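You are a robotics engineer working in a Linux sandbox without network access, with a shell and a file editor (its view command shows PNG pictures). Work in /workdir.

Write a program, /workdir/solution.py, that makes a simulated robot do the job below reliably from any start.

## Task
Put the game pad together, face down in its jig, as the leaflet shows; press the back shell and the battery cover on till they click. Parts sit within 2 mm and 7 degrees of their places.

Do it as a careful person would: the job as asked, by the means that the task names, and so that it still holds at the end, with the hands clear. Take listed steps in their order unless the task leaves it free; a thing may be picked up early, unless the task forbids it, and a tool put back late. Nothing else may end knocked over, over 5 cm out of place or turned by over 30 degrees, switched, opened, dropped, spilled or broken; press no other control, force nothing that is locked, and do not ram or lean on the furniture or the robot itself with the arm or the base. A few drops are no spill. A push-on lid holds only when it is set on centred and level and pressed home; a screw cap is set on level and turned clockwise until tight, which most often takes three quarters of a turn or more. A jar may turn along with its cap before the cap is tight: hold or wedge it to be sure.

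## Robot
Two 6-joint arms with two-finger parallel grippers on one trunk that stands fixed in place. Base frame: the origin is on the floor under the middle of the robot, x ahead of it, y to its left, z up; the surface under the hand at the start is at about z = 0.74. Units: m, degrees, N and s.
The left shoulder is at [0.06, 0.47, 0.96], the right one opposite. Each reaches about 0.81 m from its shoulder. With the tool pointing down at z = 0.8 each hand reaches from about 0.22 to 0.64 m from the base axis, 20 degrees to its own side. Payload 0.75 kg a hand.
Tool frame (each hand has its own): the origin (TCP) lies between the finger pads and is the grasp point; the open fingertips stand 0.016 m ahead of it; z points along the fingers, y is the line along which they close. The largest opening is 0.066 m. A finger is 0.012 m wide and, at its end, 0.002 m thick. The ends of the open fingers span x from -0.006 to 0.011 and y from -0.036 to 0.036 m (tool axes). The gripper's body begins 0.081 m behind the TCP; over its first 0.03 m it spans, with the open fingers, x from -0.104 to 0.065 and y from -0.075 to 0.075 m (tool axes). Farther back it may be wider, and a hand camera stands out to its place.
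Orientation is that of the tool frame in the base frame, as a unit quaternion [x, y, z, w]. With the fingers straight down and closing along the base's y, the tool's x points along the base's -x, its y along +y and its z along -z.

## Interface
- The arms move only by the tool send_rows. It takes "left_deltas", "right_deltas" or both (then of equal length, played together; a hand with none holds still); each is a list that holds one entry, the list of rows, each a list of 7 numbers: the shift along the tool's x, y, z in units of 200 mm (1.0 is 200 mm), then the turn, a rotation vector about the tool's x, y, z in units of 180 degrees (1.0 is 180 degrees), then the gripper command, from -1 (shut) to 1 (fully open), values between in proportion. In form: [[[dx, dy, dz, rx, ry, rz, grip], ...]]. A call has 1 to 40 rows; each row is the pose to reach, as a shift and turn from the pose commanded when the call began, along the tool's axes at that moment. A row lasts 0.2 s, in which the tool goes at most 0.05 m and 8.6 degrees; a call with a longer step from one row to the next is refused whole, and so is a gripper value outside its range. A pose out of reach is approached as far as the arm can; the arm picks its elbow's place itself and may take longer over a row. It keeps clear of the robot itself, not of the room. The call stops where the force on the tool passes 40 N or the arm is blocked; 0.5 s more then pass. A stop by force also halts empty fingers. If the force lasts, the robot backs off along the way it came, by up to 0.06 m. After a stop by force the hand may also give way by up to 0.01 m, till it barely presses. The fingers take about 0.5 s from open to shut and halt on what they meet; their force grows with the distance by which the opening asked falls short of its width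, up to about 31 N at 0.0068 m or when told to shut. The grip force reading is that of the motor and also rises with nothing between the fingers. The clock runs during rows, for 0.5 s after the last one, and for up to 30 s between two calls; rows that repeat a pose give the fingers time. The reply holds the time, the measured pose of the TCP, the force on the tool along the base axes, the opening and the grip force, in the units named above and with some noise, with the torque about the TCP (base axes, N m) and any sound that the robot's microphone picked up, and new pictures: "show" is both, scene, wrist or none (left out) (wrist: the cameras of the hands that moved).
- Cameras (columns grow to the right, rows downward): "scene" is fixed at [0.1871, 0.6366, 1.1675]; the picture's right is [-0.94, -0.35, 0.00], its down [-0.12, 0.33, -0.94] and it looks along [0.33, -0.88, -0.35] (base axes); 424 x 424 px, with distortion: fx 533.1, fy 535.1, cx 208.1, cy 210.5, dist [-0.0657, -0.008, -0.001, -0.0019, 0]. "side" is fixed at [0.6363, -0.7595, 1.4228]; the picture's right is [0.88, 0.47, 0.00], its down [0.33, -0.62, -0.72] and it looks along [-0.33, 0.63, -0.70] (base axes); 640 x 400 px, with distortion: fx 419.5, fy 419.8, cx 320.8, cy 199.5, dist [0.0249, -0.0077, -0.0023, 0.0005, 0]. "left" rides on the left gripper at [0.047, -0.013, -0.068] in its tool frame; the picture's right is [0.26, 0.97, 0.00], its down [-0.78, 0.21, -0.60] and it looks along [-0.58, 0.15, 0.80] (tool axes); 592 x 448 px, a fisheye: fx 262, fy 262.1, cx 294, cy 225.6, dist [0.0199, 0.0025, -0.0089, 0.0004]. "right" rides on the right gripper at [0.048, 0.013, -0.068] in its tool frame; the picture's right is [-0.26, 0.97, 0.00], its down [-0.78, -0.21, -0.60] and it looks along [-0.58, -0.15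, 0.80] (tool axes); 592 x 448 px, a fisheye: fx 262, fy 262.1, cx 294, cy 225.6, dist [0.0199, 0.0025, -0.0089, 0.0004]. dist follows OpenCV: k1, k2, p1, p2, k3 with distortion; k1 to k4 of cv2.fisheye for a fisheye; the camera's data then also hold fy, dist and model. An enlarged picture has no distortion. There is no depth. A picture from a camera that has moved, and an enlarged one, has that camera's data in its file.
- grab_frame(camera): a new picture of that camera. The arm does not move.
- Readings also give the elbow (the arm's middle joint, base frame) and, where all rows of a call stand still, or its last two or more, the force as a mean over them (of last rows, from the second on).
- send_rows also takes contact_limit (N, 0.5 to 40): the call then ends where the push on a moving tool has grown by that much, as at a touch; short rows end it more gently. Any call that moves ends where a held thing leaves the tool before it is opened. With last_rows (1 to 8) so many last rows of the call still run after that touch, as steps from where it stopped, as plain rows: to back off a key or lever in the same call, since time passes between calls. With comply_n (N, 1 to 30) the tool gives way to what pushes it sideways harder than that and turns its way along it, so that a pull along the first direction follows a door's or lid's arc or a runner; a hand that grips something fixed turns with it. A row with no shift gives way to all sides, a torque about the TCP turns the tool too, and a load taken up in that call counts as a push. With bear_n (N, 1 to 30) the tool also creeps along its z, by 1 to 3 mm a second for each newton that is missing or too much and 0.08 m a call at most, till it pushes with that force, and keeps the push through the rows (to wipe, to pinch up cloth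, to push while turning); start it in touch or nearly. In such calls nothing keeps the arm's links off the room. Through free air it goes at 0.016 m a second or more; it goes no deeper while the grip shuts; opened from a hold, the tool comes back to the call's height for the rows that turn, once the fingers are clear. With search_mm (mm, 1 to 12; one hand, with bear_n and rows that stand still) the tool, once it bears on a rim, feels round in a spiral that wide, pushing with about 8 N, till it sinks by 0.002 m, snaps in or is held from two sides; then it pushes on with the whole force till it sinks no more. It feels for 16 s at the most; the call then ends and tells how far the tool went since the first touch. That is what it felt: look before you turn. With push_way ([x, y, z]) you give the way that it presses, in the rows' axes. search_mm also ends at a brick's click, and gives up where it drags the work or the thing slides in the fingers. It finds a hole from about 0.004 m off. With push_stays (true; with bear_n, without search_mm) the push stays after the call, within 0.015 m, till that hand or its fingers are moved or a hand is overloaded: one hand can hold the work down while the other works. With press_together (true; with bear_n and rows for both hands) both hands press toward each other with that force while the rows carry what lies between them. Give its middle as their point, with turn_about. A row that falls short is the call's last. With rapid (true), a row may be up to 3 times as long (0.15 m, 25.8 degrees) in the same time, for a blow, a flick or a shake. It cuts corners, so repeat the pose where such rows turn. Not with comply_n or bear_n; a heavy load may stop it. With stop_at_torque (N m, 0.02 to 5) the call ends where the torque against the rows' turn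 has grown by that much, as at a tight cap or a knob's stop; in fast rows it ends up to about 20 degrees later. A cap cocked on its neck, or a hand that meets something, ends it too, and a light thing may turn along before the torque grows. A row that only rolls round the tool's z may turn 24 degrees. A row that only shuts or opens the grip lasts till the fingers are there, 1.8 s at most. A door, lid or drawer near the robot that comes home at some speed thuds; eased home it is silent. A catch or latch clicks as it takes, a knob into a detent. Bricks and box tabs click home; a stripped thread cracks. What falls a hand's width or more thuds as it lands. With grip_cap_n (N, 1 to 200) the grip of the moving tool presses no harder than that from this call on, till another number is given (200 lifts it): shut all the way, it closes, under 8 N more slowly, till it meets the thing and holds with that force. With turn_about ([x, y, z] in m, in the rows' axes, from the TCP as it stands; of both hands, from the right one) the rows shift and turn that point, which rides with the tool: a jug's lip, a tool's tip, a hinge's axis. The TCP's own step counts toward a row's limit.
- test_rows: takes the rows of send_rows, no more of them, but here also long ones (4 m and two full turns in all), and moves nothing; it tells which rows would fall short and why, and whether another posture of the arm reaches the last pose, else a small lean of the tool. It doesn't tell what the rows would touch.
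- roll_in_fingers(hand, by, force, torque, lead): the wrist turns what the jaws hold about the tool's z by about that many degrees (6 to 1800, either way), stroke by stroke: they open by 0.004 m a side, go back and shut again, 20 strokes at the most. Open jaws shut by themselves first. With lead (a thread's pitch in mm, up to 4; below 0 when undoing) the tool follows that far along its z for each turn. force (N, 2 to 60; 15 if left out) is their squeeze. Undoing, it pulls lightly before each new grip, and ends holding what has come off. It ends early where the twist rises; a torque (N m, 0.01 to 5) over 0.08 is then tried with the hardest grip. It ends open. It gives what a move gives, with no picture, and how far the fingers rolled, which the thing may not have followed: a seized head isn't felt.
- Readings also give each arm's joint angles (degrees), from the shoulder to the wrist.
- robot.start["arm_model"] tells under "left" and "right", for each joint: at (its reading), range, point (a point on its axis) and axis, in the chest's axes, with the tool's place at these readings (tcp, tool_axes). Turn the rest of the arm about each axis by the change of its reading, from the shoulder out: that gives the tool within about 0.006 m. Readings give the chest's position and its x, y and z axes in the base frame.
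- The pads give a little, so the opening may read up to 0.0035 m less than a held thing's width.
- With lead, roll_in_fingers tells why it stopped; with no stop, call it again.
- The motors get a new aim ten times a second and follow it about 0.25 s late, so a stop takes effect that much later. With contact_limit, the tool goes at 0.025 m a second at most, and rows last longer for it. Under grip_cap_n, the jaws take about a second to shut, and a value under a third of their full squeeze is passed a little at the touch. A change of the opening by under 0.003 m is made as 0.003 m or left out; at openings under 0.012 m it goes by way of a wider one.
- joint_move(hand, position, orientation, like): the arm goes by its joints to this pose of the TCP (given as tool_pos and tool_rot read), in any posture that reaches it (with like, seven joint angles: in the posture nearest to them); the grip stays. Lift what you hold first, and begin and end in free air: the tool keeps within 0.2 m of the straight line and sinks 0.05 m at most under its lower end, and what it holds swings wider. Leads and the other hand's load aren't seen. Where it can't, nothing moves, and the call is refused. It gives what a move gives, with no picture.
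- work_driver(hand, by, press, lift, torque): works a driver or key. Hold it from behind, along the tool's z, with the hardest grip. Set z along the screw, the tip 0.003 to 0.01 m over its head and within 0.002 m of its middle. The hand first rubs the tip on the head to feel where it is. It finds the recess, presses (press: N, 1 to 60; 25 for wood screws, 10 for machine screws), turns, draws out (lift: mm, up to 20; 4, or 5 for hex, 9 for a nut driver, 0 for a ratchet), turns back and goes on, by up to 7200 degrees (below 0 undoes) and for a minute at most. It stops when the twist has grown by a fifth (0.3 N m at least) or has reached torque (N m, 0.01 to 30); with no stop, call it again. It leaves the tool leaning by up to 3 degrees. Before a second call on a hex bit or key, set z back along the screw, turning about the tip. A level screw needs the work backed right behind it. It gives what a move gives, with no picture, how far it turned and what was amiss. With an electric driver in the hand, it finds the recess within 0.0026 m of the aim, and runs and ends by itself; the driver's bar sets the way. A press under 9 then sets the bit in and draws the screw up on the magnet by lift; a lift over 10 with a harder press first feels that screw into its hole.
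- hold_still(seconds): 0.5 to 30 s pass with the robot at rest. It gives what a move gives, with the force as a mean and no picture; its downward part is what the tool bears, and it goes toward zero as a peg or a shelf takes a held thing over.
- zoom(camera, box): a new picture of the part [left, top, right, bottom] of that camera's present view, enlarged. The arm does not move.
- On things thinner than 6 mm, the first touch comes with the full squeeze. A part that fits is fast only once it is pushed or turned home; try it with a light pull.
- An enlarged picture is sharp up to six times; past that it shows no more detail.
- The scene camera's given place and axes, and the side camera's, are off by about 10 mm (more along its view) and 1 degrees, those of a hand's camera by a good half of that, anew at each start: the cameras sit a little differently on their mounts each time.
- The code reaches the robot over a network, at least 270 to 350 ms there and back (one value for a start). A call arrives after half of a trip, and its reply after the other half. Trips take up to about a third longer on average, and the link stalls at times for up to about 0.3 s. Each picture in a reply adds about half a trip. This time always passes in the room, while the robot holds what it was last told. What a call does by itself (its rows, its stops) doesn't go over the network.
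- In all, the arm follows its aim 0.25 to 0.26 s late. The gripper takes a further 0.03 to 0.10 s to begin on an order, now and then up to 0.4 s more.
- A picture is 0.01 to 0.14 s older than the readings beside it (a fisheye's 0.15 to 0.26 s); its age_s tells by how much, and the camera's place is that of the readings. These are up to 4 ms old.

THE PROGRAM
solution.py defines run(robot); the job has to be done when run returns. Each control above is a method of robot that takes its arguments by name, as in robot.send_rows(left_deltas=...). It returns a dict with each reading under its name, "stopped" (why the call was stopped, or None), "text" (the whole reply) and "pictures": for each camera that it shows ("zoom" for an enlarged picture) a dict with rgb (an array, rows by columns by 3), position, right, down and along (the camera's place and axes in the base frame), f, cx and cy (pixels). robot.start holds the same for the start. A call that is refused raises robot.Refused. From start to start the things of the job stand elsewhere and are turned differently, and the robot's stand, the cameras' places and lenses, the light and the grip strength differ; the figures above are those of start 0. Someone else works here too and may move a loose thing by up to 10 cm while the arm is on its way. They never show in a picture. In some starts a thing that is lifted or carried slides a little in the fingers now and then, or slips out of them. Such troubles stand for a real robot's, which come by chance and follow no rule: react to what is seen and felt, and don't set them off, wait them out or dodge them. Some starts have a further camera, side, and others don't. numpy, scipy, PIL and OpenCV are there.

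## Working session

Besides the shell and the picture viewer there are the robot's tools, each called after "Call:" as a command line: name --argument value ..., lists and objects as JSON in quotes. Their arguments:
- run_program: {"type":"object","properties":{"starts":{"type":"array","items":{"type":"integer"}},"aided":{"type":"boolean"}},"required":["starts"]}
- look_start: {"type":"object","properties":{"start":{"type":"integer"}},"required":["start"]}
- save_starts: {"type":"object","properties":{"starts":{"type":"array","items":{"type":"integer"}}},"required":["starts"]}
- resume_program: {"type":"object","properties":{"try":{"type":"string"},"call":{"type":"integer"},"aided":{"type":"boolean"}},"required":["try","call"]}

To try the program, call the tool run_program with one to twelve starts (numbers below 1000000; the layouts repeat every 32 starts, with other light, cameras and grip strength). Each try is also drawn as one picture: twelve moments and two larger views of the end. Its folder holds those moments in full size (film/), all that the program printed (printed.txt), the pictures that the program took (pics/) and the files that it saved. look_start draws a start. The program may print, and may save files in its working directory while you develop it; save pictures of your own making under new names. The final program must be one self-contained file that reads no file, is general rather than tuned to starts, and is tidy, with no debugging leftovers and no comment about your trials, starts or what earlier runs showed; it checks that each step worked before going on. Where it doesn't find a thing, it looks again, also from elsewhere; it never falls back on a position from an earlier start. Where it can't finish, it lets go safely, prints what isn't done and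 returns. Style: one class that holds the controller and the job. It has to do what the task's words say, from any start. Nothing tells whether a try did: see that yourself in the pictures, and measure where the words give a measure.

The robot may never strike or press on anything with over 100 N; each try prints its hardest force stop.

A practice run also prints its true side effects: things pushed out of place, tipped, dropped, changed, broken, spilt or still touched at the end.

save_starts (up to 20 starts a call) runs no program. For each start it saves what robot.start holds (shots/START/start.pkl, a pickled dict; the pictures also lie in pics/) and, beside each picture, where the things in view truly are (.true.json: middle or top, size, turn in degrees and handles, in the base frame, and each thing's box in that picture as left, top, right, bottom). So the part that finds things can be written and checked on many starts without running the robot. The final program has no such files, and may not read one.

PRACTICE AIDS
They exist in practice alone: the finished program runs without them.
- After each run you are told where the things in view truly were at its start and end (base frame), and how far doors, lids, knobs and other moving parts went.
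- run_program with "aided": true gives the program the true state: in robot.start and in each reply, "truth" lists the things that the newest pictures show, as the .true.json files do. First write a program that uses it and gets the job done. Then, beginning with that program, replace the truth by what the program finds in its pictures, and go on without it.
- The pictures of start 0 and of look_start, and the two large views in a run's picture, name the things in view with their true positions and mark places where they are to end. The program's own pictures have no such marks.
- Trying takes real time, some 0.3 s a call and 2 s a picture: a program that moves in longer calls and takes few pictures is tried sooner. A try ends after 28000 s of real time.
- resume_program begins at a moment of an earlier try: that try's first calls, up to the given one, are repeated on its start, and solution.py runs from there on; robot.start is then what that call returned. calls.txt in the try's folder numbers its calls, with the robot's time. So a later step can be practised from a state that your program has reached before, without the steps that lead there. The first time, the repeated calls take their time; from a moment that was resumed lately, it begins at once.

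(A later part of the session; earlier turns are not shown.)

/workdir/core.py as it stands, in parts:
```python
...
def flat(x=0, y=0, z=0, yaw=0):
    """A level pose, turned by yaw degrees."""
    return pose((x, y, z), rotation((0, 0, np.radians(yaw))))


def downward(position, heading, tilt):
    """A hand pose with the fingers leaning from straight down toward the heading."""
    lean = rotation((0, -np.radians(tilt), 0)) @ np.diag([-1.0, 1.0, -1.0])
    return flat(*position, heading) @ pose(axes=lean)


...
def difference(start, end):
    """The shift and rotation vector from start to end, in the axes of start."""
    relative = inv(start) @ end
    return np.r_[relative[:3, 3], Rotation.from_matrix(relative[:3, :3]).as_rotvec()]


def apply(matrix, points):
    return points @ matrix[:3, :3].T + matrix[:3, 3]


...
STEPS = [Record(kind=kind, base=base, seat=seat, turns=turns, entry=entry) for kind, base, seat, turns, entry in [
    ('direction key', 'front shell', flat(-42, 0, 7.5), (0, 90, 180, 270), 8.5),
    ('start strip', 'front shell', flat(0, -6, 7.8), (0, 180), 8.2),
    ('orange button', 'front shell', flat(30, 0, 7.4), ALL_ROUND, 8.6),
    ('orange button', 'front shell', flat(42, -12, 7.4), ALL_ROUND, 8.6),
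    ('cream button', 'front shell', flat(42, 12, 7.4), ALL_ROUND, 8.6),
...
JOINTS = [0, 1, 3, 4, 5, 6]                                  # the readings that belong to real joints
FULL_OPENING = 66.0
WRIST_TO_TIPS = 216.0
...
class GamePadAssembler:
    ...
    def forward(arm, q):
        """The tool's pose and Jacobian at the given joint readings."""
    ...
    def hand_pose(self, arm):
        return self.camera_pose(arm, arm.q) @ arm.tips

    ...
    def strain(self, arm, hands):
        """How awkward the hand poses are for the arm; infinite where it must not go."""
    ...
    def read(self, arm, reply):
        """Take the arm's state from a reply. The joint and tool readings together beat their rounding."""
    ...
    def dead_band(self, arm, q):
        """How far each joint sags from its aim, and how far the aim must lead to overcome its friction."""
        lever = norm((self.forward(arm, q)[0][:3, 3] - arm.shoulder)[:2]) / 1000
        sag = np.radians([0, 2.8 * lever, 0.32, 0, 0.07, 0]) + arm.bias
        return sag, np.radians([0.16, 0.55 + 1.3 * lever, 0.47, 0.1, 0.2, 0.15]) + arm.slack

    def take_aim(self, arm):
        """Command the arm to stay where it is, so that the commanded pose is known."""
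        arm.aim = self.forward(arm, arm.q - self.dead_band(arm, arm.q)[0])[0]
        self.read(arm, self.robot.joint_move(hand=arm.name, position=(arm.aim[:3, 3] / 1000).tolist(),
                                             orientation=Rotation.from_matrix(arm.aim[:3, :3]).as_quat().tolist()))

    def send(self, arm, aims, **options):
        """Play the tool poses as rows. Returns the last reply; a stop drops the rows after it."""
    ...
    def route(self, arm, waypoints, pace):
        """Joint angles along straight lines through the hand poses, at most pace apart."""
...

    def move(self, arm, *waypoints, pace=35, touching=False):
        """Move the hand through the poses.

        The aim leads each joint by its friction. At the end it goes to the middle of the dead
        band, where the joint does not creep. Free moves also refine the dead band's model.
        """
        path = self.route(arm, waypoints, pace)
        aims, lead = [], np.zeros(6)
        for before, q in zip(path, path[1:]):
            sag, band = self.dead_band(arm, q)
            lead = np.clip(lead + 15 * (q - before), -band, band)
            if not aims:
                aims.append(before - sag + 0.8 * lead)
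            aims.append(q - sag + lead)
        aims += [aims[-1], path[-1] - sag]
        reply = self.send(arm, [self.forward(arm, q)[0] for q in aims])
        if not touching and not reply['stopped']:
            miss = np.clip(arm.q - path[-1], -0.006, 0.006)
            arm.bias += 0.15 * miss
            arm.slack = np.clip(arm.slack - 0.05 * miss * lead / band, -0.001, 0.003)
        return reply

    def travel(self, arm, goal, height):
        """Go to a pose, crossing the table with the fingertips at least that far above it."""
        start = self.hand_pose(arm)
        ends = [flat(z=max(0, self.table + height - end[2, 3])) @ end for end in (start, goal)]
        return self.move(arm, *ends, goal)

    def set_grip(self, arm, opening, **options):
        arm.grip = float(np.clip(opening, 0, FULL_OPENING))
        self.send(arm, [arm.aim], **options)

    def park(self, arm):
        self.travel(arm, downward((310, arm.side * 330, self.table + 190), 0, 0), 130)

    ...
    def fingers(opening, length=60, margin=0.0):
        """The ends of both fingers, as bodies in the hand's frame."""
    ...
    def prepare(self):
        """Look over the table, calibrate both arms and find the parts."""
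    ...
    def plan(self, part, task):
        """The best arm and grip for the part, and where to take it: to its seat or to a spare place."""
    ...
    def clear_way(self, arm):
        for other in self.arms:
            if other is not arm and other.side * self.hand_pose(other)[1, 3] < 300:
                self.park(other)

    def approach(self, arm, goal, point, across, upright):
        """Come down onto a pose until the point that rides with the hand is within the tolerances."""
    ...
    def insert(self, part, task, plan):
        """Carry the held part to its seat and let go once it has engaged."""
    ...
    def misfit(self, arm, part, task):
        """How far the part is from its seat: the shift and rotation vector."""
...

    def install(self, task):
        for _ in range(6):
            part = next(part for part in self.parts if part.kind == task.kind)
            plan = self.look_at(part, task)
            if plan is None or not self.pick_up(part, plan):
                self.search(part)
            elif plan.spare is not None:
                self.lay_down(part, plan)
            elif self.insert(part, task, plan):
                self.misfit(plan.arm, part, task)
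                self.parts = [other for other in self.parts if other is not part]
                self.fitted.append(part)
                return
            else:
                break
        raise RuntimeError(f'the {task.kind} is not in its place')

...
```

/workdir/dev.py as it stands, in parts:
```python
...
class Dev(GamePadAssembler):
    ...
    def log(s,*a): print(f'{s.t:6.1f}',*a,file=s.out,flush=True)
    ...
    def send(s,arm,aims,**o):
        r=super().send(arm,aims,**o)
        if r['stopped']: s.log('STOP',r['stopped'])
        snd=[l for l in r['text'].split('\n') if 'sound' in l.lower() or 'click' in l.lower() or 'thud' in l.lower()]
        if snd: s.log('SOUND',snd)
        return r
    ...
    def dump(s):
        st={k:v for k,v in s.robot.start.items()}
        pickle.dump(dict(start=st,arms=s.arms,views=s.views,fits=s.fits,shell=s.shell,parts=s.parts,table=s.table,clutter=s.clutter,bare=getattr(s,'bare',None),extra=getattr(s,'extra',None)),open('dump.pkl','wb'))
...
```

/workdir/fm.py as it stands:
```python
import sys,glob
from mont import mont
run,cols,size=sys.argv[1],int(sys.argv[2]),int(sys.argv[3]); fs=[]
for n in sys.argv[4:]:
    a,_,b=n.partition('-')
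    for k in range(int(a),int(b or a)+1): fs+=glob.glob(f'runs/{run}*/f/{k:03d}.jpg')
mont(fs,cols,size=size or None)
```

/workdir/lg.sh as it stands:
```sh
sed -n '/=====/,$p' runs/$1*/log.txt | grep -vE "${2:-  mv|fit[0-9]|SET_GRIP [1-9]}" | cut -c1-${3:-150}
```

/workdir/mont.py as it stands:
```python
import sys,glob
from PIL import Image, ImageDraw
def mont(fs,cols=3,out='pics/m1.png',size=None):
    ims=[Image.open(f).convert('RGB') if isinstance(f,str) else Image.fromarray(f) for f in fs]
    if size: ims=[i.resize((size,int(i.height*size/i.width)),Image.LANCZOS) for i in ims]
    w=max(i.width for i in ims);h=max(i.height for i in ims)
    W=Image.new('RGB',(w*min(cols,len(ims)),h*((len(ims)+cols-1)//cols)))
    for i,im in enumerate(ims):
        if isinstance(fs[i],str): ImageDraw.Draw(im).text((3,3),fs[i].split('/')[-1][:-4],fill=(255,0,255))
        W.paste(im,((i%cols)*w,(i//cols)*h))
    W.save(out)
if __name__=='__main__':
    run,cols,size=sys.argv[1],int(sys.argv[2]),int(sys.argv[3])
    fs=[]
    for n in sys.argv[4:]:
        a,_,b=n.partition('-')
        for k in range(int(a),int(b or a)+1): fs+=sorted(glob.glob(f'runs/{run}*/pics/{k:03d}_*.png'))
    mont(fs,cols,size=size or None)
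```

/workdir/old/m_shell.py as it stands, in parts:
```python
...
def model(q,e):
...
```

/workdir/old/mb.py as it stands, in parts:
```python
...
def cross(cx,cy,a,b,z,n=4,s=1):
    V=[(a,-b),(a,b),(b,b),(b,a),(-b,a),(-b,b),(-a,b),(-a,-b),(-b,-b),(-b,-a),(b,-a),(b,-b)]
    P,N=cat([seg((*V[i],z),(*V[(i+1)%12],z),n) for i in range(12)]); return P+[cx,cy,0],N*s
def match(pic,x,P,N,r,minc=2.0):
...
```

View /workdir/pics/m1.png

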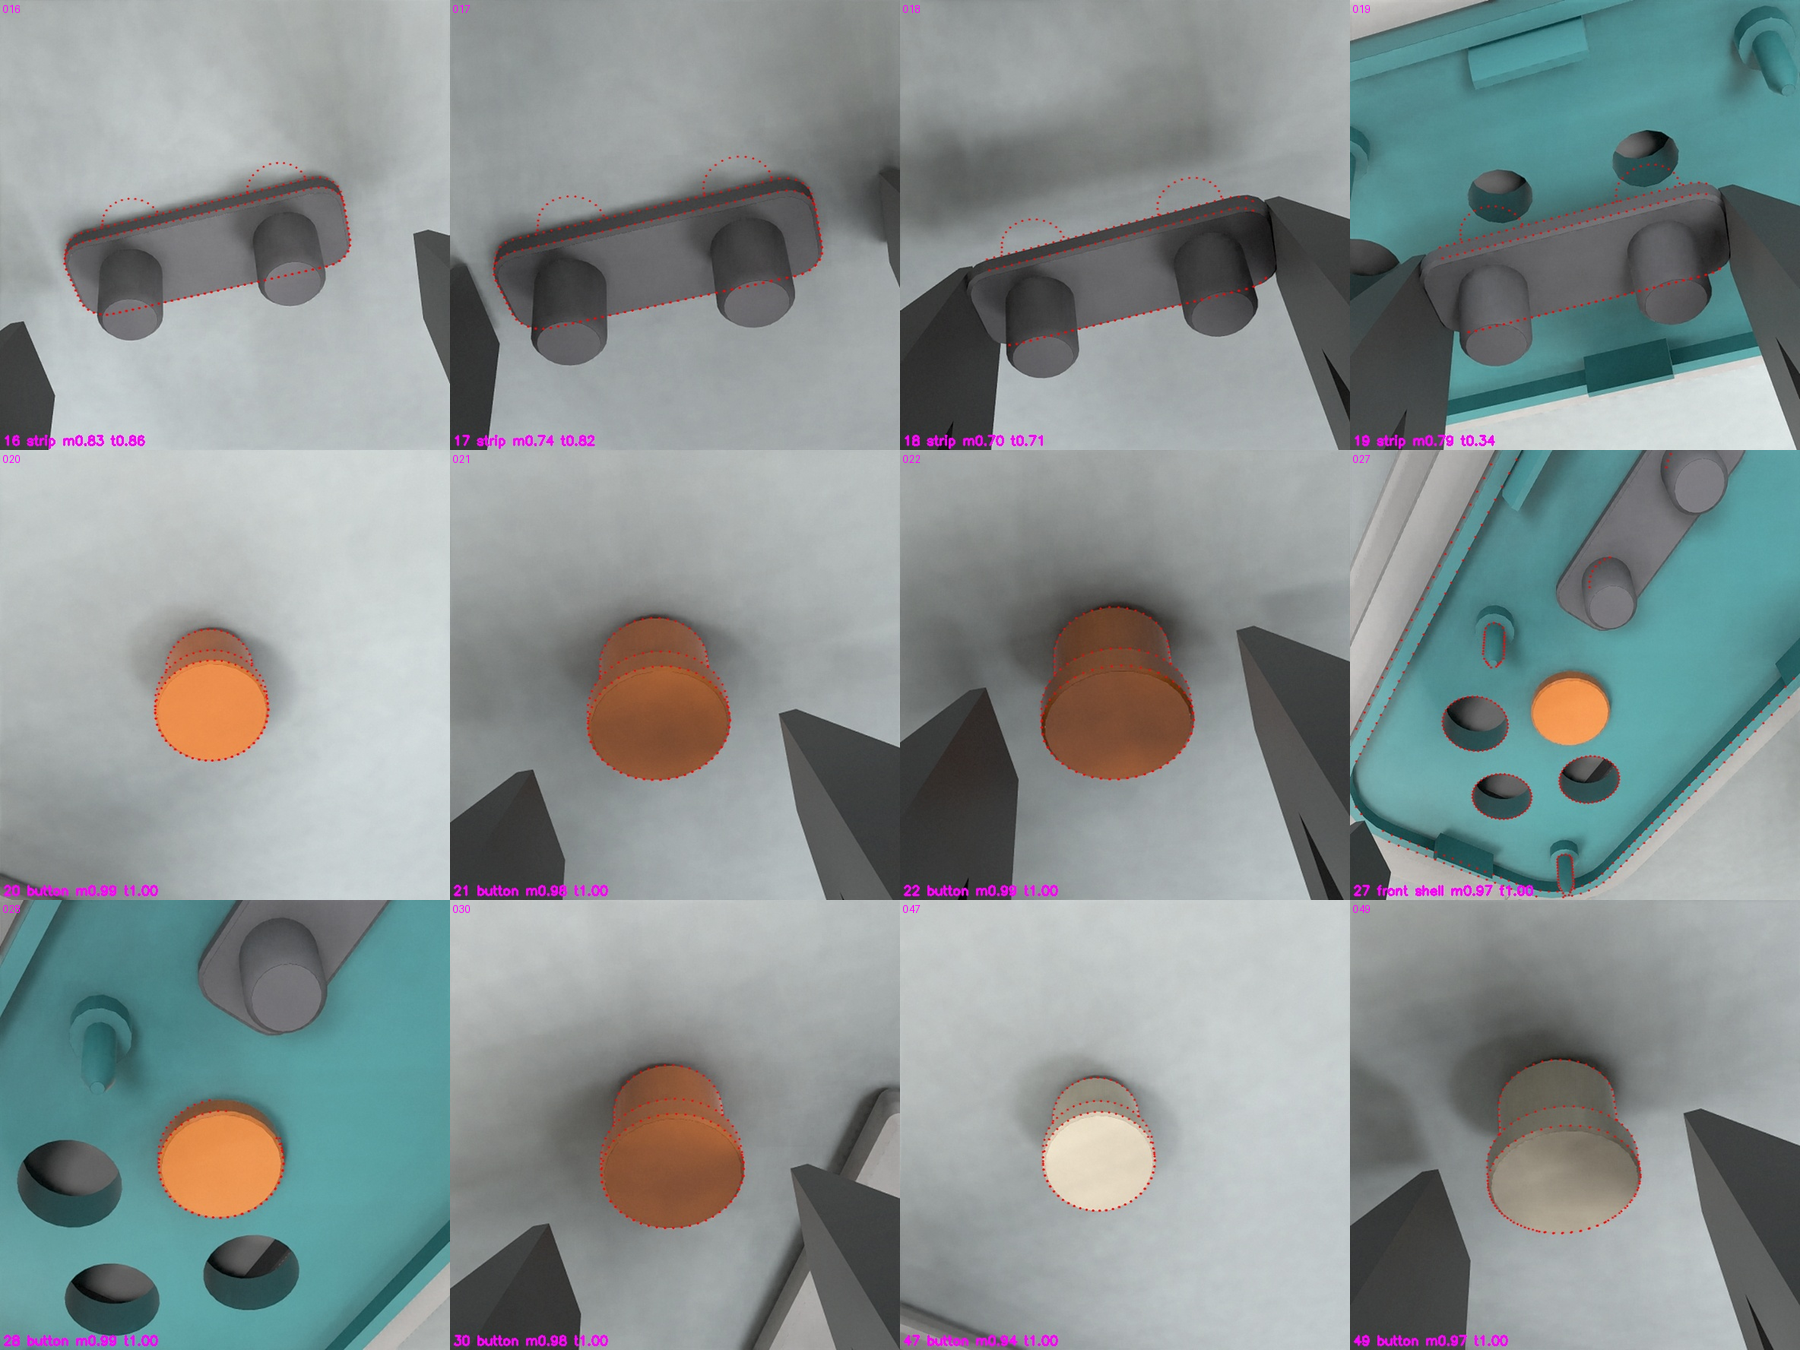

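```bash
cd /workdir && python - <<'E'
s=open('core.py').read()
s=s.replace('''    def install(self, task):
''','''    def press(self, part, spot, force):
        """Press straight down on a spot of the part with shut fingers. Returns whether it clicked."""
        point = apply(part.pose, np.array(spot, float))
        options = [(arm, downward(point, heading, tilt) @ flat(-5 * min(1, tilt / 10)), tilt)
                   for arm in self.arms for heading in range(-90, 91, 15) for tilt in range(0, 45, 5)]
        arm, hand, _ = min(options, key=lambda option: self.strain(*option[:2]) + (option[2] / 15) ** 2)
        self.clear_way(arm)
        self.travel(arm, flat(z=20) @ hand, 50)
        self.set_grip(arm, 0)
        self.approach(arm, flat(z=3) @ hand, point, 1.2, 1.5)
        down = arm.aim[:3, :3].T @ (0, 0, -1)
        reply = self.send(arm, [arm.aim] * 20, bear_n=force, push_way=down.tolist())
        self.take_aim(arm)
        self.move(arm, flat(z=25) @ hand, pace=10)
        self.set_grip(arm, FULL_OPENING)
        self.last_arm = arm
        return 'click' in reply['text']

    def install(self, task):
''')
s=s.replace('''                self.misfit(plan.arm, part, task)
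''','''                self.misfit(plan.arm, part, task)
                if part.kind in ('back shell', 'cover'):
                    self.press(part, (0, 0, 13.9 if part.kind == 'back shell' else 12), 25)
                    self.misfit(self.last_arm, part, task)
''')
open('core.py','w').write(s)
s=open('dev.py').read()
s=s.replace("        snd=[l for l in r['text']","        if 'bear_n' in o: s.log('BEAR',r['text'].replace('\\n',' | ')[:900])\n        snd=[l for l in r['text']")
open('dev.py','w').write(s)
E
cat > solution.py <<'E'
import sys
sys.path.insert(0,'/workdir')
from dev import *
def run(robot):
    s=Dev(robot)
    try:
        s.prepare()
        for task in STEPS:
            s.log('=====',task.kind)
            try: s.install(task)
            except RuntimeError as e:
                print(e)
                for a in s.arms: s.set_grip(a,66); s.park(a)
    finally: s.dump()
E
```

```text
(no output)
```

Call:
run_program --starts '[2]'

```text
start 2: the program crashed; ended at 1092 s after 585 calls; force stops 0; side effects: none; picture: runs/018_start2/film.png
truly, at the start (base frame, m): orange pad button middle [0.359, -0.017, 0.746], turned 171.0 degrees; cream pad button middle [0.395, 0.028, 0.746], turned -18.0 degrees; cream pad button middle [0.289, -0.125, 0.746], turned -164.0 degrees; orange pad button middle [0.397, -0.112, 0.746], turned 178.0 degrees; direction key middle [0.342, -0.08, 0.746], turned 138.0 degrees; start key strip middle [0.602, 0.076, 0.745], turned -114.0 degrees; contact rubber middle [0.468, 0.214, 0.756], turned -84.0 degrees; contact rubber middle [0.477, 0.139, 0.756], turned -84.0 degrees; pad circuit board middle [0.533, 0.183, 0.758], turned -84.0 degrees; battery pack middle [0.363, 0.122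, 0.744], turned 73.0 degrees; back shell middle [0.402, -0.248, 0.749], turned 169.0 degrees; battery cover middle [0.587, -0.325, 0.746], turned -16.0 degrees; front shell middle [0.475, -0.05, 0.759], turned -90.0 degrees; alcohol bottle middle [0.375, -0.432, 0.783], turned -80.0 degrees; swab tube middle [0.455, -0.431, 0.783], turned -85.0 degrees; ribbed rest middle [0.503, 0.18, 0.747], turned -84.0 degrees
truly, at the end (base frame, m): orange pad button middle [0.463, -0.092, 0.753], turned -174.0 degrees; cream pad button middle [0.487, -0.093, 0.758], turned -7.0 degrees; cream pad button middle [0.289, -0.125, 0.746], turned -164.0 degrees; orange pad button middle [0.475, -0.08, 0.753], turned 153.0 degrees; direction key middle [0.475, -0.008, 0.753], turned -180.0 degrees; start key strip middle [0.602, 0.076, 0.745], turned -114.0 degrees; contact rubber middle [0.477, -0.089, 0.77], turned -91.0 degrees; contact rubber middle [0.475, -0.008, 0.761], turned -180.0 degrees; pad circuit board middle [0.475, -0.049, 0.772], turned -90.0 degrees; battery pack middle [0.363, 0.122, 0.744], turned 73.0 degrees; back shell middle [0.473, -0.047, 0.773], turned -90.0 degrees; battery cover middle [0.587, -0.325, 0.746], turned -16.0 degrees; polish bottle middle [0.3, -0.432, 0.776], turned -95.0 degrees; alcohol bottle middle [0.375, -0.432, 0.783], turned -80.0 degrees; yellow lead middle [0.372, 0.431, 0.743]; swab tube middle [0.455, -0.431, 0.783], turned -85.0 degrees
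a pose is beyond the range of a joint
the cream button is not in its place
the cream button is not in its place
the rubber is not in its place
a pose is beyond the range of a joint
the back shell is not in its place
Traceback (most recent call last):
  File "solution.py", line 10, in run
    try: s.install(task)
         ~~~~~~~~~^^^^^^
  File "/workdir/core.py", line 1043, in install
    plan = self.look_at(part, task)
  File "/workdir/core.py", line 935, in look_at
    plan = self.plan(part, task)
  File "/workdir/dev.py", line 55, in _plan
    t=time.time(); p=GamePadAssembler.plan(s,part,task); h=p.grip.hand
                     ~~~~~~~~~~~~~~~~~~~~~^^^^^^^^^^^^^
  File "/workdir/core.py", line 845, in plan
    seats = np.array([self.base_of(task).pose @ task.seat @ flat(yaw=turn) for turn in task.turns])
                      ~~~~~~~~~~~~^^^^^^
  File "/workdir/core.py", line 870, in base_of
    return next(part for part in [self.shell, *self.fitted] if part.kind == task.base)
StopIteration
```

```bash
cd /workdir && sh lg.sh 018 "  mv|fit[0-9]|SET_GRIP [1-9]|PICK_UP|INSERT True" 420
```

```text
 131.7 ===== direction key
 131.7 PLAN direction key [342.8 -74.5 740.1 y-90.0 t0.0] right c3.3 w31 l7.8 tilt25 off [-2.  2.] turn 0 0.1s
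 140.0 PLAN direction key [342.3 -74.9 739.7 y-130.7 t0.1] left c3.5 w31 l7.8 tilt30 off [2. 2.] turn 0 0.1s
 176.2 SET_GRIP 0 -> 30.0 11.0
 178.6 STILL_HOLDS True 30.0 in grip [ 0.08  0.31 -0.39 -0.41  0.6  -1.29] [30.7 -132.1 15.0 y-42.5 t0.8]
 183.9 STILL_HOLDS True 30.0 in grip [-0.1   0.13 -0.25 -0.46  0.62 -1.04] [-44.0 0.1 24.8 y0.3 t0.2]
 192.5 STILL_HOLDS True 30.0 in grip [ 0.12  0.44 -0.44  0.01  0.21  2.54] [-42.4 -0.3 10.4 y3.4 t0.6]
 200.3 MISFIT direction key [-0.32  0.03 -0.12  0.08  0.06  0.01]
 200.3 ===== start strip
 200.3 PLAN start strip [438.6 1.7 740.1 y-90.0 t0.0] left cinf w32 l6.8 tilt0 off [0. 0.] turn 0 0.2s
 212.1 ===== orange button
 212.1 PLAN orange button [398.2 -106.9 740.1 y-45.0 t0.0] right c0.7 w13 l8 tilt15 off [0. 2.] turn 15 0.4s
 216.7 PLAN orange button [398.0 -107.1 740.1 y-45.7 t0.4] right c0.7 w13 l8 tilt15 off [0. 2.] turn 15 0.5s
 247.8 SET_GRIP 0 -> 12.0 10.4
 250.4 STILL_HOLDS True 12.0 in grip [ 0.14 -0.71 -0.16  0.55 -0.12 -1.66] [63.2 -77.3 15.2 y41.5 t0.6]
 254.3 STILL_HOLDS True 12.0 in grip [ 0.07 -0.92 -0.03  0.3   0.02 -3.61] [31.6 -1.8 22.2 y13.0 t0.6]
 282.3 STILL_HOLDS True 12.0 in grip [ 0.05 -0.97  0.15  0.77  0.06 -4.26] [29.7 0.5 8.6 y14.3 t0.5]
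 289.9 MISFIT orange button [-0.    0.04  0.32  0.34 -0.11 -0.17]
 289.9 ===== orange button
 289.9 PLAN orange button [359.9 -11.1 740.1 y45.0 t0.0] right c1.0 w13 l8 tilt10 off [1. 0.] turn 150 0.4s
 295.2 PLAN orange button [359.6 -11.9 739.9 y44.2 t0.4] right c1.0 w13 l8 tilt10 off [1. 0.] turn 150 0.4s
 308.2 SET_GRIP 0 -> 12.0 10.0
 310.6 STILL_HOLDS True 12.0 in grip [-0.63 -0.22 -0.13  0.3  -0.17 -1.25] [-35.0 -115.8 14.5 y132.6 t0.6]
 314.5 STILL_HOLDS True 12.0 in grip [-0.82 -0.22  0.09  0.37 -0.1  -1.2 ] [40.1 -10.3 25.3 y150.1 t0.2]
 330.1 STILL_HOLDS True 12.0 in grip [-1.39 -0.51  0.18 -1.14  2.68 -2.43] [42.8 -12.6 9.4 y148.6 t3.4]
 337.5 MISFIT orange button [-0.06  0.33  0.33  0.09 -0.58 -0.21]
 337.5 ===== cream button
 337.5 PLAN cream button [394.1 30.7 740.1 y0.0 t0.0] right c2.1 w13 l8 tilt20 off [1. 2.] turn 105 0.4s
 342.4 PLAN cream button [395.5 32.9 740.0 y-4.3 t0.4] right c2.2 w13 l8 tilt20 off [1. 2.] turn 105 0.4s
 363.8 SET_GRIP 0 -> 12.0 10.4
 366.2 STILL_HOLDS True 12.0 in grip [-0.1  -0.7   0.23 -0.44 -0.88 -0.66] [-77.5 -78.6 15.8 y84.6 t1.2]
 370.4 STILL_HOLDS True 12.0 in grip [-0.33 -0.91  0.43 -0.27 -0.6  -1.52] [39.8 12.8 24.1 y104.1 t0.2]
 389.7 STILL_HOLDS True 12.0 in grip [-1.02 -1.96  1.13  0.59 -2.8  -0.1 ] [41.0 13.0 16.0 y106.2 t2.7]
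 392.4 STILL_HOLDS True 12.0 in grip [-2.42 -3.78  1.93  1.64 -2.36  1.94] [44.8 11.4 24.6 y108.6 t2.8]
 403.8 STILL_HOLDS True 12.0 in grip [-2.57 -5.38  2.07 -0.04 -2.74  0.43] [40.8 14.0 18.2 y103.5 t1.6]
 406.3 STILL_HOLDS True 12.0 in grip [-3.13 -6.4   1.93  0.78 -1.57  0.2 ] [43.5 11.6 23.0 y103.2 t1.2]
 425.2 STILL_HOLDS False 12.0 in grip [-3.13 -6.4   1.93  0.78 -1.57  0.2 ] [41.2 13.5 17.5 y105.0 t0.5]
 427.7 STILL_HOLDS False 12.0 in grip [-3.13 -6.4   1.93  0.78 -1.57  0.2 ] [42.8 11.9 22.4 y105.0 t0.1]
 427.7 INSERT False
 439.0 ===== cream button
 439.0 PLAN cream button [487.8 -87.3 762.7 y15.6 t0.2] right c1.7 w13 l8 tilt15 off [1. 1.] turn 60 0.4s
 444.0 PLAN cream button [483.1 -91.1 759.1 y13.9 t0.2] right c1.8 w13 l8 tilt15 off [2. 0.] turn 75 0.4s
 454.9 SEARCH cream button [483.1 -91.1 759.1 y13.9 t0.2]
 454.9 PLAN cream button [483.1 -91.1 759.1 y13.9 t0.2] right c1.8 w13 l8 tilt15 off [2. 0.] turn 75 0.4s
 462.5 SEARCH cream button [483.1 -91.1 759.1 y13.9 t0.2]
 462.5 PLAN cream button [483.1 -91.1 759.1 y13.9 t0.2] right c1.8 w13 l8 tilt15 off [2. 0.] turn 75 0.4s
 470.3 SEARCH cream button [483.1 -91.1 759.1 y13.9 t0.2]
 470.3 PLAN cream button [483.1 -91.1 759.1 y13.9 t0.2] right c1.8 w13 l8 tilt15 off [2. 0.] turn 75 0.4s
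 478.0 SEARCH cream button [483.1 -91.1 759.1 y13.9 t0.2]
 478.0 PLAN cream button [483.1 -91.1 759.1 y13.9 t0.2] right c1.8 w13 l8 tilt15 off [2. 0.] turn 75 0.4s
 485.7 SEARCH cream button [483.1 -91.1 759.1 y13.9 t0.2]
 485.7 PLAN cream button [483.1 -91.1 759.1 y13.9 t0.2] right c1.8 w13 l8 tilt15 off [2. 0.] turn 75 0.4s
 493.5 SEARCH cream button [483.1 -91.1 759.1 y13.9 t0.2]
 502.8 ===== rubber
 502.8 PLAN rubber [472.3 144.6 753.6 y6.7 t0.0] left c6.2 w44 l-2 tilt25 off [-5.  0.] turn 0 0.1s
 507.2 PLAN rubber [473.0 145.2 754.3 y7.0 t0.1] left c6.2 w44 l-2 tilt25 off [-5.  0.] turn 0 0.1s
 526.7 SET_GRIP 0 -> 43.2 10.7
 529.1 STILL_HOLDS True 43.2 in grip [-0.24  0.05  0.74  2.35 -0.22 -0.06] [-191.2 -0.7 27.7 y96.4 t2.4]
 536.7 STILL_HOLDS True 43.2 in grip [-0.28  0.04  0.63  2.33 -0.14 -0.15] [-44.2 0.2 35.5 y0.1 t0.4]
 548.2 STILL_HOLDS True 43.2 in grip [-0.35  0.06  0.69  2.33 -0.16 -0.13] [-41.8 0.7 20.7 y-0.0 t0.1]
 555.8 MISFIT rubber [-0.09  0.39  0.1   0.14 -0.14  0.1 ]
 555.8 ===== rubber
 555.8 PLAN rubber [461.5 220.2 753.6 y-82.9 t0.0] left c15.2 w44 l-2 tilt10 off [1. 0.] spare [370.0 20.0 740.1 y-45.0 t0.0] 0.3s
 561.5 PLAN rubber [463.4 219.9 754.1 y6.9 t0.2] left c15.0 w44 l-2 tilt10 off [1. 0.] spare [370.0 20.0 740.1 y-45.0 t0.0] 0.3s
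 580.7 SET_GRIP 0 -> 43.2 11.2
 583.2 STILL_HOLDS True 43.2 in grip [ 0.51 -0.01  0.13 -0.69  0.09 -0.17] [-264.4 -10.1 29.6 y96.5 t0.9]
 588.3 STILL_HOLDS True 43.2 in grip [ 0.52  0.02  0.06 -0.61  0.04 -0.13] [-65.9 -104.5 9.7 y44.3 t0.1]
 598.1 PLAN rubber [370.0 20.0 740.1 y-45.0 t0.0] right c3.8 w44 l0 tilt15 off [-0. -6.] turn 90 0.1s
 608.9 PLAN rubber [370.8 19.5 740.1 y-45.0 t0.1] right c3.8 w44 l0 tilt15 off [-0. -6.] turn 90 0.1s
 628.6 SET_GRIP 0 -> 43.2 11.4
 631.1 STILL_HOLDS True 43.2 in grip [ 0.04 -1.04  0.24 -0.72 -0.83 -0.06] [-65.1 -103.7 15.3 y44.2 t0.9]
 636.5 STILL_HOLDS True 43.2 in grip [ 0.03 -1.16  0.29 -0.73 -0.77  0.04] [40.7 -0.7 34.1 y90.1 t0.2]
 675.3 STILL_HOLDS True 43.2 in grip [-0.02 -1.15  0.35 -0.39 -0.78  0.07] [40.6 1.4 28.2 y90.4 t0.8]
 678.0 STILL_HOLDS True 43.2 in grip [ 0.01 -1.16  0.36 -0.44 -0.77  0.06] [41.9 -1.3 35.6 y90.1 t0.3]
 694.1 STILL_HOLDS True 43.2 in grip [-0.01 -1.16  0.45  0.05 -0.77  0.09] [39.3 1.2 28.0 y90.0 t1.0]
 696.9 STILL_HOLDS True 43.2 in grip [-0.01 -1.16  0.51  0.13 -0.76  0.08] [40.9 -1.4 35.2 y90.0 t0.6]
 709.2 STILL_HOLDS True 43.2 in grip [-0.01 -1.17  0.58  0.43 -0.78  0.1 ] [38.5 2.9 28.5 y89.8 t1.2]
 712.0 STILL_HOLDS True 43.2 in grip [ 0.   -1.19  0.6   0.42 -0.75  0.09] [41.9 -0.5 36.3 y90.0 t0.3]
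 720.4 STILL_HOLDS True 43.2 in grip [-0.02 -1.25  0.8   0.91 -0.93  0.03] [39.2 0.8 28.3 y90.0 t0.9]
 723.2 STILL_HOLDS True 43.2 in grip [ 0.01 -1.19  0.74  1.01 -0.89  0.03] [40.6 -0.9 36.0 y90.0 t0.6]
 735.5 STILL_HOLDS True 43.2 in grip [ 0.03 -1.22  0.89  1.5  -1.05 -0.05] [38.5 1.6 28.1 y89.8 t1.1]
 738.3 STILL_HOLDS True 43.2 in grip [ 0.03 -1.19  0.87  1.52 -0.95  0.04] [40.4 0.2 34.4 y89.9 t0.7]
 754.5 STILL_HOLDS True 43.2 in grip [ 0.01 -1.26  1.06  2.07 -1.06 -0.07] [39.0 1.1 28.4 y89.7 t1.0]
 757.5 STILL_HOLDS True 43.2 in grip [ 0.03 -1.22  1.02  2.08 -1.02 -0.05] [40.4 0.3 37.6 y90.1 t0.6]
 766.1 STILL_HOLDS True 43.2 in grip [ 0.02 -1.27  1.25  2.87 -1.21 -0.11] [39.2 0.9 28.3 y89.9 t1.3]
 768.9 STILL_HOLDS True 43.2 in grip [ 0.02 -1.28  1.27  2.83 -1.15 -0.07] [41.5 -1.1 34.9 y89.9 t0.6]
 785.3 STILL_HOLDS True 43.2 in grip [ 0.02 -1.29  1.37  3.37 -1.22 -0.12] [40.1 0.7 28.2 y89.9 t0.9]
 788.1 INSERT False
 799.0 ===== board
 799.0 PLAN board [526.6 189.0 753.6 y-82.7 t0.0] left c11.6 w46 l-2 tilt30 off [-32.   0.] turn 0 0.2s
 805.3 PLAN board [529.1 189.8 753.5 y-83.0 t0.1] left c11.5 w46 l-2 tilt30 off [-32.   0.] turn 0 0.2s
 820.6 SET_GRIP 0 -> 45.199999999999996 11.5
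 823.0 STILL_HOLDS True 45.2 in grip [ 0.33 -0.26  0.06  0.03 -0.09 -0.47] [-233.8 55.5 28.4 y5.6 t0.5]
 827.7 STILL_HOLDS True 45.2 in grip [ 0.28 -0.26  0.46  0.03 -0.7  -0.47] [-2.1 -2.2 33.5 y0.1 t0.2]
 839.7 STILL_HOLDS True 45.2 in grip [-0.14 -0.19  3.88  0.23 -5.97 -0.34] [-0.1 -0.3 28.7 y-0.0 t5.5]
 842.5 STILL_HOLDS True 45.2 in grip [-0.05 -0.21  3.81  0.23 -5.97 -0.35] [0.0 0.9 38.8 y-0.1 t5.3]
 861.6 STILL_HOLDS True 45.2 in grip [ -0.68  -0.17   7.3    0.54 -11.58  -0.28] [-0.4 -0.2 28.9 y0.0 t5.8]
 864.3 STILL_HOLDS True 45.2 in grip [ -0.55  -0.18   7.22   0.45 -11.62  -0.29] [-1.0 -0.8 36.7 y0.1 t5.7]
 879.4 STILL_HOLDS True 45.2 in grip [ -1.4   -0.19  10.32   0.45 -17.15  -0.31] [0.5 1.1 28.9 y0.3 t5.8]
 882.1 STILL_HOLDS True 45.2 in grip [ -1.89  -0.17   9.89   0.22 -16.63  -0.27] [-2.5 -1.2 33.6 y0.4 t4.8]
 894.7 ===== back shell
 894.7 PLAN back shell [404.1 -242.3 740.1 y-11.0 t0.0] right c5.2 w58 l6 tilt15 off [-13.   0.] turn 180 0.0s
 898.2 PLAN back shell [403.2 -242.5 740.2 y-10.9 t0.1] right c5.2 w58 l6 tilt15 off [-13.   0.] turn 180 0.0s
 925.3 SET_GRIP 0 -> 57.5 10.6
 927.8 STILL_HOLDS True 57.5 in grip [ 0.03 -0.01  0.37  0.11 -0.25  0.41] [199.4 -73.1 16.8 y79.1 t0.3]
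 935.1 STILL_HOLDS True 57.5 in grip [-0.08 -0.02  0.29  0.14 -0.17  0.41] [-0.5 0.8 29.9 y-179.9 t0.5]
 954.2 STILL_HOLDS True 57.5 in grip [-1.36 -0.17 -0.06 -0.13 -0.21  0.49] [-2.0 1.6 24.9 y180.0 t0.9]
 956.8 STILL_HOLDS True 57.5 in grip [-1.37 -0.15 -0.07 -0.16 -0.13  0.41] [1.2 -1.1 30.4 y-179.8 t0.3]
 976.3 STILL_HOLDS True 57.5 in grip [-2.04 -0.08  0.22  0.12  0.08  0.49] [-2.0 1.3 25.2 y-179.9 t0.2]
 979.2 STILL_HOLDS True 57.5 in grip [-2.59  0.05  0.48  0.49  0.23  0.52] [-0.1 0.2 30.8 y180.0 t0.7]
 998.8 STILL_HOLDS True 57.5 in grip [-2.85  0.08  0.47  0.6   0.86  0.38] [-2.5 2.1 25.6 y179.5 t0.3]
1001.4 STILL_HOLDS True 57.5 in grip [-3.16  0.12  0.6   0.81  0.87  0.48] [0.1 -0.6 28.6 y179.8 t0.8]
1016.8 STILL_HOLDS True 57.5 in grip [-3.27  0.14  0.47  0.84  1.61  0.33] [-2.6 2.0 25.4 y179.8 t0.5]
1019.4 STILL_HOLDS True 57.5 in grip [-2.6  -0.01  0.16  0.54  1.43  0.39] [-1.7 1.0 29.9 y179.9 t0.7]
1031.3 STILL_HOLDS True 57.5 in grip [-2.92  0.06  0.35  0.69  1.6   0.34] [-1.7 0.5 24.8 y179.9 t0.1]
1033.9 STILL_HOLDS True 57.5 in grip [-3.27  0.1   0.45  0.75  1.72  0.28] [0.1 -1.0 31.8 y179.6 t0.3]
1045.5 STILL_HOLDS True 57.5 in grip [-3.72  0.19  0.55  1.16  2.34  0.3 ] [-2.7 0.6 25.5 y-179.9 t0.3]
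1048.2 STILL_HOLDS True 57.5 in grip [-3.07  0.09  0.26  0.73  2.21  0.38] [-1.5 0.3 30.3 y-180.0 t0.6]
1063.5 STILL_HOLDS True 57.5 in grip [-3.45  0.19  0.46  1.01  2.36  0.37] [-2.5 0.9 25.4 y179.9 t0.3]
1066.2 STILL_HOLDS True 57.5 in grip [-2.94  0.05  0.17  0.68  2.26  0.32] [-0.6 -1.4 27.7 y-180.0 t0.2]
1078.1 STILL_HOLDS True 57.5 in grip [-3.3   0.09  0.27  0.93  2.66  0.27] [-2.4 1.2 25.2 y179.7 t0.1]
1080.7 INSERT False
1091.6 ===== battery
```

```bash
cd /workdir && awk '$1>=366 && $1<=393' runs/018_start2/log.txt | cut -c1-140; python - <<'E'
import re,numpy as np
rows=[]
for l in open('/workdir/runs/018_start2/log.txt'):
    m=re.match(r'\s*([\d.]+)\s+mv (\w) \[(.*?)\] err \[(.*?)\] \[(.*?)\].*rch (\d+)',l)
    if m: rows.append((m[2],np.array(m[3].split(),float),np.array(m[4].split(),float),int(m[6])))
E={}
for a,b in zip(rows,rows[1:]):
    d=b[1]-a[1]
    if a[0]==b[0] and np.hypot(*d[:2])<3 and 3<abs(d[2])<9:
        u=b[1][:2]-(60,470 if b[0]=='l' else -470); u/=np.linalg.norm(u); e=b[2]
        E.setdefault((b[0],'down' if d[2]<0 else 'up',b[3]//50*50),[]).append((e[:2]@u,e[1]*u[0]-e[0]*u[1],e[2]))
for k,v in sorted(E.items()): v=np.array(v); print(k,len(v),v.mean(0).round(2),v.std(0).round(2))
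E
```

```text
 366.2   mv r [397.  34. 764.] err [-0.16 -0.22  1.29] [ 0.03  0.07 -0.1 ] F [1.6, 2.4, -0.4] rch 530
 366.2 fit50 v56 button m0.92 t1.00 d [ 0.86  1.36 -0.11] [-0.17 -0.98 -0.63]
 366.2 STILL_HOLDS True 12.0 in grip [-0.1  -0.7   0.23 -0.44 -0.88 -0.66] [-77.5 -78.6 15.8 y84.6 t1.2]
 366.2 PICK_UP True
 370.4   mv r [488. -84. 773.] err [0.95 1.13 0.64] [ 0.19 -0.06  0.04] F [-0.5, -0.5, -1.9] rch 520
 370.4 fit51 v57 button m0.94 t0.70 d [0.04 1.04 0.48] [ 0.19  0.3  -0.79]
 370.4 STILL_HOLDS True 12.0 in grip [-0.33 -0.91  0.43 -0.27 -0.6  -1.52] [39.8 12.8 24.1 y104.1 t0.2]
 370.4 fit52 v58 front shell m0.93 t1.00 d [-0.15 -0.2   0.14] [-0.08 -0.06  0.09]
 373.3   mv r [488. -83. 773.] err [0.5  0.26 0.17] [ 0.09 -0.08 -0.16] F [5.5, 3.3, -0.6] rch 520
 375.6   mv r [488. -83. 767.] err [-1.06 -1.   -2.17] [-0.18  0.1  -0.21] F [-9.7, -6.6, -2.3] rch 519
 377.3   mv r [489. -83. 774.] err [ 0.63 -0.64  0.45] [ 0.29 -0.04  0.12] F [1.9, 0.7, -1.1] rch 520
 379.5   mv r [489. -83. 768.] err [0.03 0.11 0.06] [-0.01 -0.08 -0.12] F [-8.1, -5.6, -1.1] rch 520
 381.3   mv r [489. -83. 773.] err [ 0.77  0.26 -0.64] [ 0.14 -0.1  -0.01] F [8.1, 5.2, -1.5] rch 520
 383.3   mv r [489. -83. 767.] err [0.43 0.07 0.06] [ 0.21  0.07 -0.09] F [-2.3, -0.7, -0.8] rch 520
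 384.9   mv r [488. -83. 773.] err [ 0.42 -0.01 -0.08] [-0.02 -0.01 -0.03] F [3.1, 3.2, -1.5] rch 520
 387.0   mv r [488. -83. 767.] err [ 0.78 -0.45  0.15] [0.09 0.12 0.06] F [-2.3, -3.0, -1.1] rch 520
 389.7   mv r [488. -83. 759.] err [1.38 1.09 4.78] [ 0.36 -0.19  0.1 ] F [-11.6, -8.6, 1.5] rch 520
 389.7 fit53 v59 button m0.69 t0.40 d [-0.42  0.05  1.27] [ 0.89 -2.16  1.47]
 389.7 STILL_HOLDS True 12.0 in grip [-1.02 -1.96  1.13  0.59 -2.8  -0.1 ] [41.0 13.0 16.0 y106.2 t2.7]
 392.4   mv r [488. -83. 772.] err [ 0.53 -0.7  -0.35] [ 0.29 -0.03 -0.21] F [8.5, 6.7, -1.0] rch 519
 392.4 fit54 v60 button m0.72 t0.64 d [-0.98 -0.57  1.29] [1.14 0.44 2.05]
 392.4 STILL_HOLDS True 12.0 in grip [-2.42 -3.78  1.93  1.64 -2.36  1.94] [44.8 11.4 24.6 y108.6 t2.8]
 392.4 fit55 v61 front shell m0.92 t1.00 d [ 0.15  0.09 -0.05] [-0.04 -0.02  0.04]
('l', 'down', 400) 3 [-0.06  0.14 -0.58] [1.14 0.5  0.81]
('l', 'down', 450) 7 [-0.25 -0.13 -0.81] [0.55 0.64 0.57]
('l', 'down', 500) 8 [-0.14  0.05  0.24] [0.6  0.68 0.89]
('l', 'down', 550) 14 [0.3  0.1  0.63] [0.69 0.56 1.03]
('l', 'up', 400) 1 [ 0.35 -0.31 -0.32] [0. 0. 0.]
('l', 'up', 450) 3 [ 0.66 -0.05 -0.09] [0.08 0.63 0.87]
('l', 'up', 500) 4 [ 0.39  0.27 -0.63] [0.47 0.56 0.84]
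('l', 'up', 550) 7 [-0.3   0.39 -1.08] [0.87 0.45 2.16]
('r', 'down', 350) 5 [-0.52  0.74 -0.59] [0.75 0.51 0.75]
('r', 'down', 400) 6 [-0.51  0.14 -0.56] [0.98 0.6  0.64]
('r', 'down', 500) 86 [ 0.32 -0.02  0.74] [0.97 0.51 2.  ]
('r', 'up', 350) 4 [0.13 0.1  0.13] [0.39 0.33 0.9 ]
('r', 'up', 400) 5 [ 0.62 -0.11  0.29] [0.35 0.46 0.36]
('r', 'up', 500) 50 [ 0.01 -0.09 -0.01] [0.58 0.58 0.82]
```

```bash
cd /workdir && python fm.py 018 3 500 51 52 53 54 56 58
```

```text
(no output)
```

View /workdir/pics/m1.png

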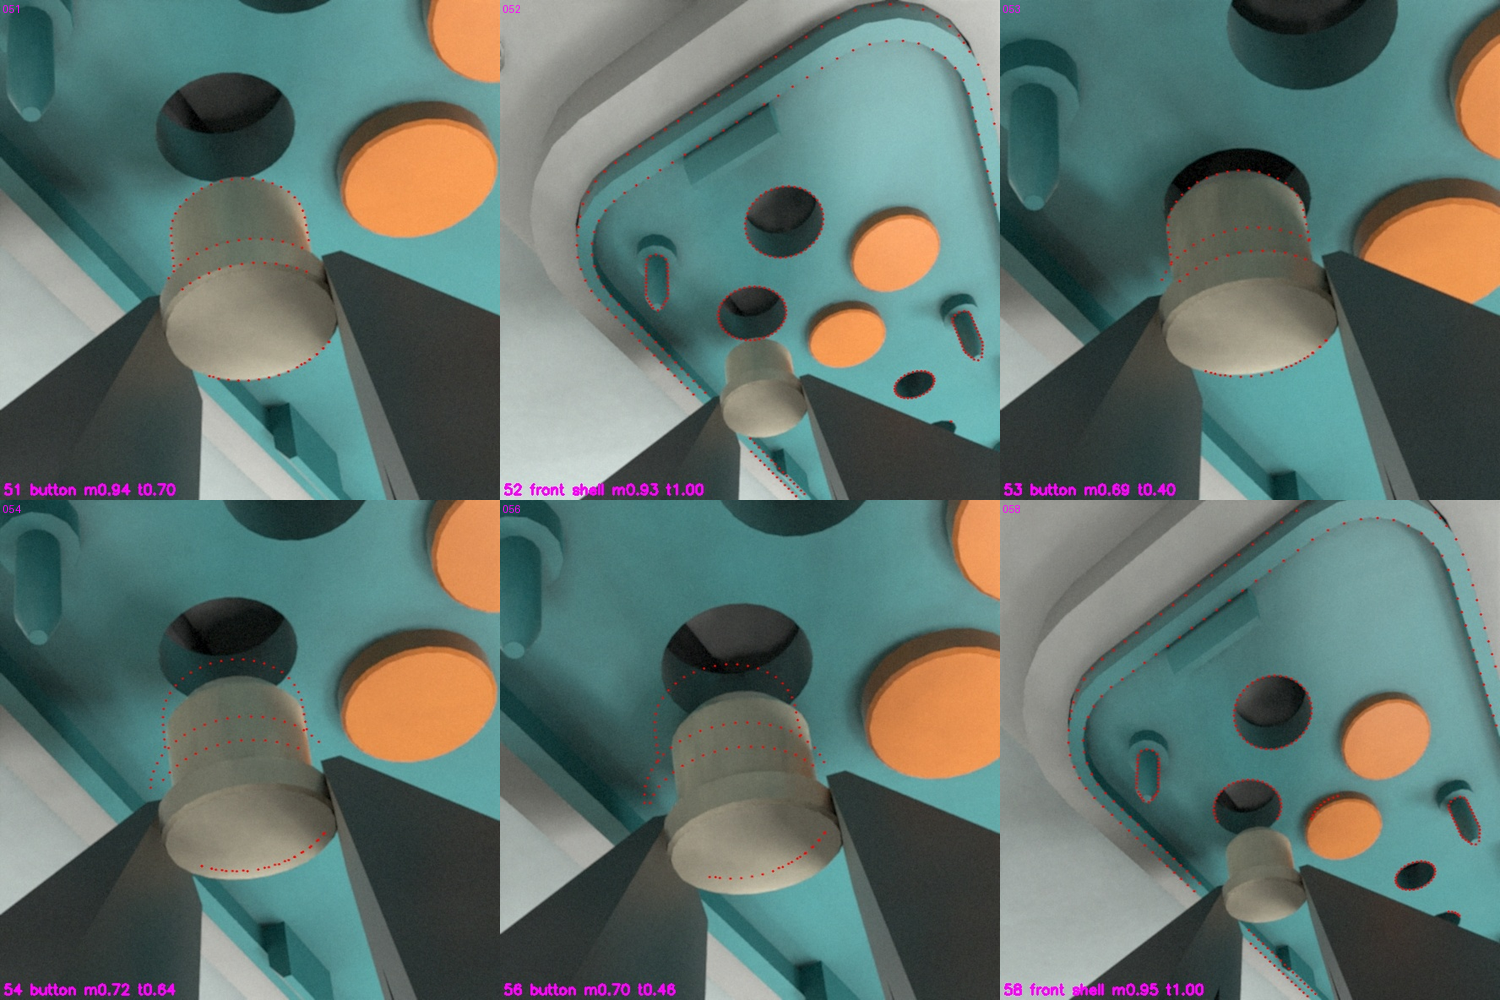

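```bash
cd /workdir && python - <<'E'
s=open('core.py').read()
a=s.index("    def move(self, arm, *waypoints"); b=s.index("    def travel(self")
s=s[:a]+'''    def follow(self, arm, path, touching):
        """Take the joints along a path.

        The aim leads each joint by its friction. At the end it goes to the middle of the dead
        band, where the joint does not creep. Free moves also refine the dead band's model.
        """
        aims, lead = [], np.zeros(6)
        for before, q in zip(path, path[1:]):
            sag, band = self.dead_band(arm, q)
            lead = np.clip(lead + 15 * (q - before), -band, band)
            if not aims:
                aims.append(before - sag + 0.8 * lead)
            aims.append(q - sag + lead)
        aims += [aims[-1], path[-1] - sag]
        reply = self.send(arm, [self.forward(arm, q)[0] for q in aims])
        if not touching and not reply['stopped']:
            miss = np.clip(arm.q - path[-1], -0.006, 0.006)
            arm.bias += 0.15 * miss
            arm.slack = np.clip(arm.slack - 0.05 * miss * lead / band, -0.001, 0.003)
        return reply

    def move(self, arm, *waypoints, pace=35, touching=False):
        return self.follow(arm, self.route(arm, waypoints, pace), touching)

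    def creep(self, arm, goal, point, joints, touching=False):
        """Make a small move with only some joints, while friction holds the others.

        The point that rides with the hand goes where the goal pose has it. The wrist alone
        cannot set its height.
        """
        hand = self.hand_pose(arm)
        now = apply(hand @ inv(goal), point)
        tool, jacobian = self.forward(arm, arm.q + arm.errors[:6])
        jacobian[:3] += np.cross(jacobian[3:].T, now - tool[:3, 3]).T
        error = np.r_[point - now, hand[:3, :3] @ difference(hand, goal)[3:]]
        weights = np.array([1, 1, SHOULDER in joints, 12, 12, 60])
        change = np.zeros(6)
        change[joints] = np.linalg.lstsq((jacobian[:, joints].T * weights).T, error * weights, rcond=None)[0]
        return self.follow(arm, list(np.linspace(arm.q, arm.q + change, int(norm(error[:3]) / 1.5) + 2)), touching)

'''+s[b:]
s=s.replace("FULL_OPENING = 66.0","SHOULDER, WRIST = 1, [3, 4, 5]\nFULL_OPENING = 66.0")
open('core.py','w').write(s)
E
cat > solution.py <<'E'
import sys
sys.path.insert(0,'/workdir')
from dev import *
def run(robot):
    s=Dev(robot); D=[]
    for a in s.arms: s.take_aim(a); s.park(a)
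    rng=np.random.default_rng(0)
    for a,pos,hd,tl in [(1,(470,-170,860),40,10),(1,(500,-20,860),50,30),(0,(380,250,860),-60,10),(0,(480,0,860),-80,30)]:
        arm=s.arms[a]; s.clear_way(arm)
        for i in range(7):
            g=downward(np.add(pos,rng.uniform(-10,10,3)),hd,tl); p=g[:3,3]-(0,0,8); e=lambda g,p:apply(s.hand_pose(arm)@inv(g),p)-p
            if i==0: s.travel(arm,flat(z=8)@g,100)
            s.move(arm,flat(z=8)@g); s.move(arm,g,pace=3); row=[e(g,p)]; qs=[arm.q]
            for k in range(2): s.creep(arm,g,p,WRIST); row.append(e(g,p)); qs.append(arm.q)
            for k in (4,8):
                g2=flat(z=-k)@g; p2=p-(0,0,k); s.creep(arm,g2,p2,[SHOULDER]+WRIST); row.append(e(g2,p2)); qs.append(arm.q)
            D.append((row,qs,np.degrees(difference(g2,s.hand_pose(arm))[3:]),arm.slack.copy()))
    pickle.dump(D,open('creep.pkl','wb'))
E
```

```text
(no output)
```

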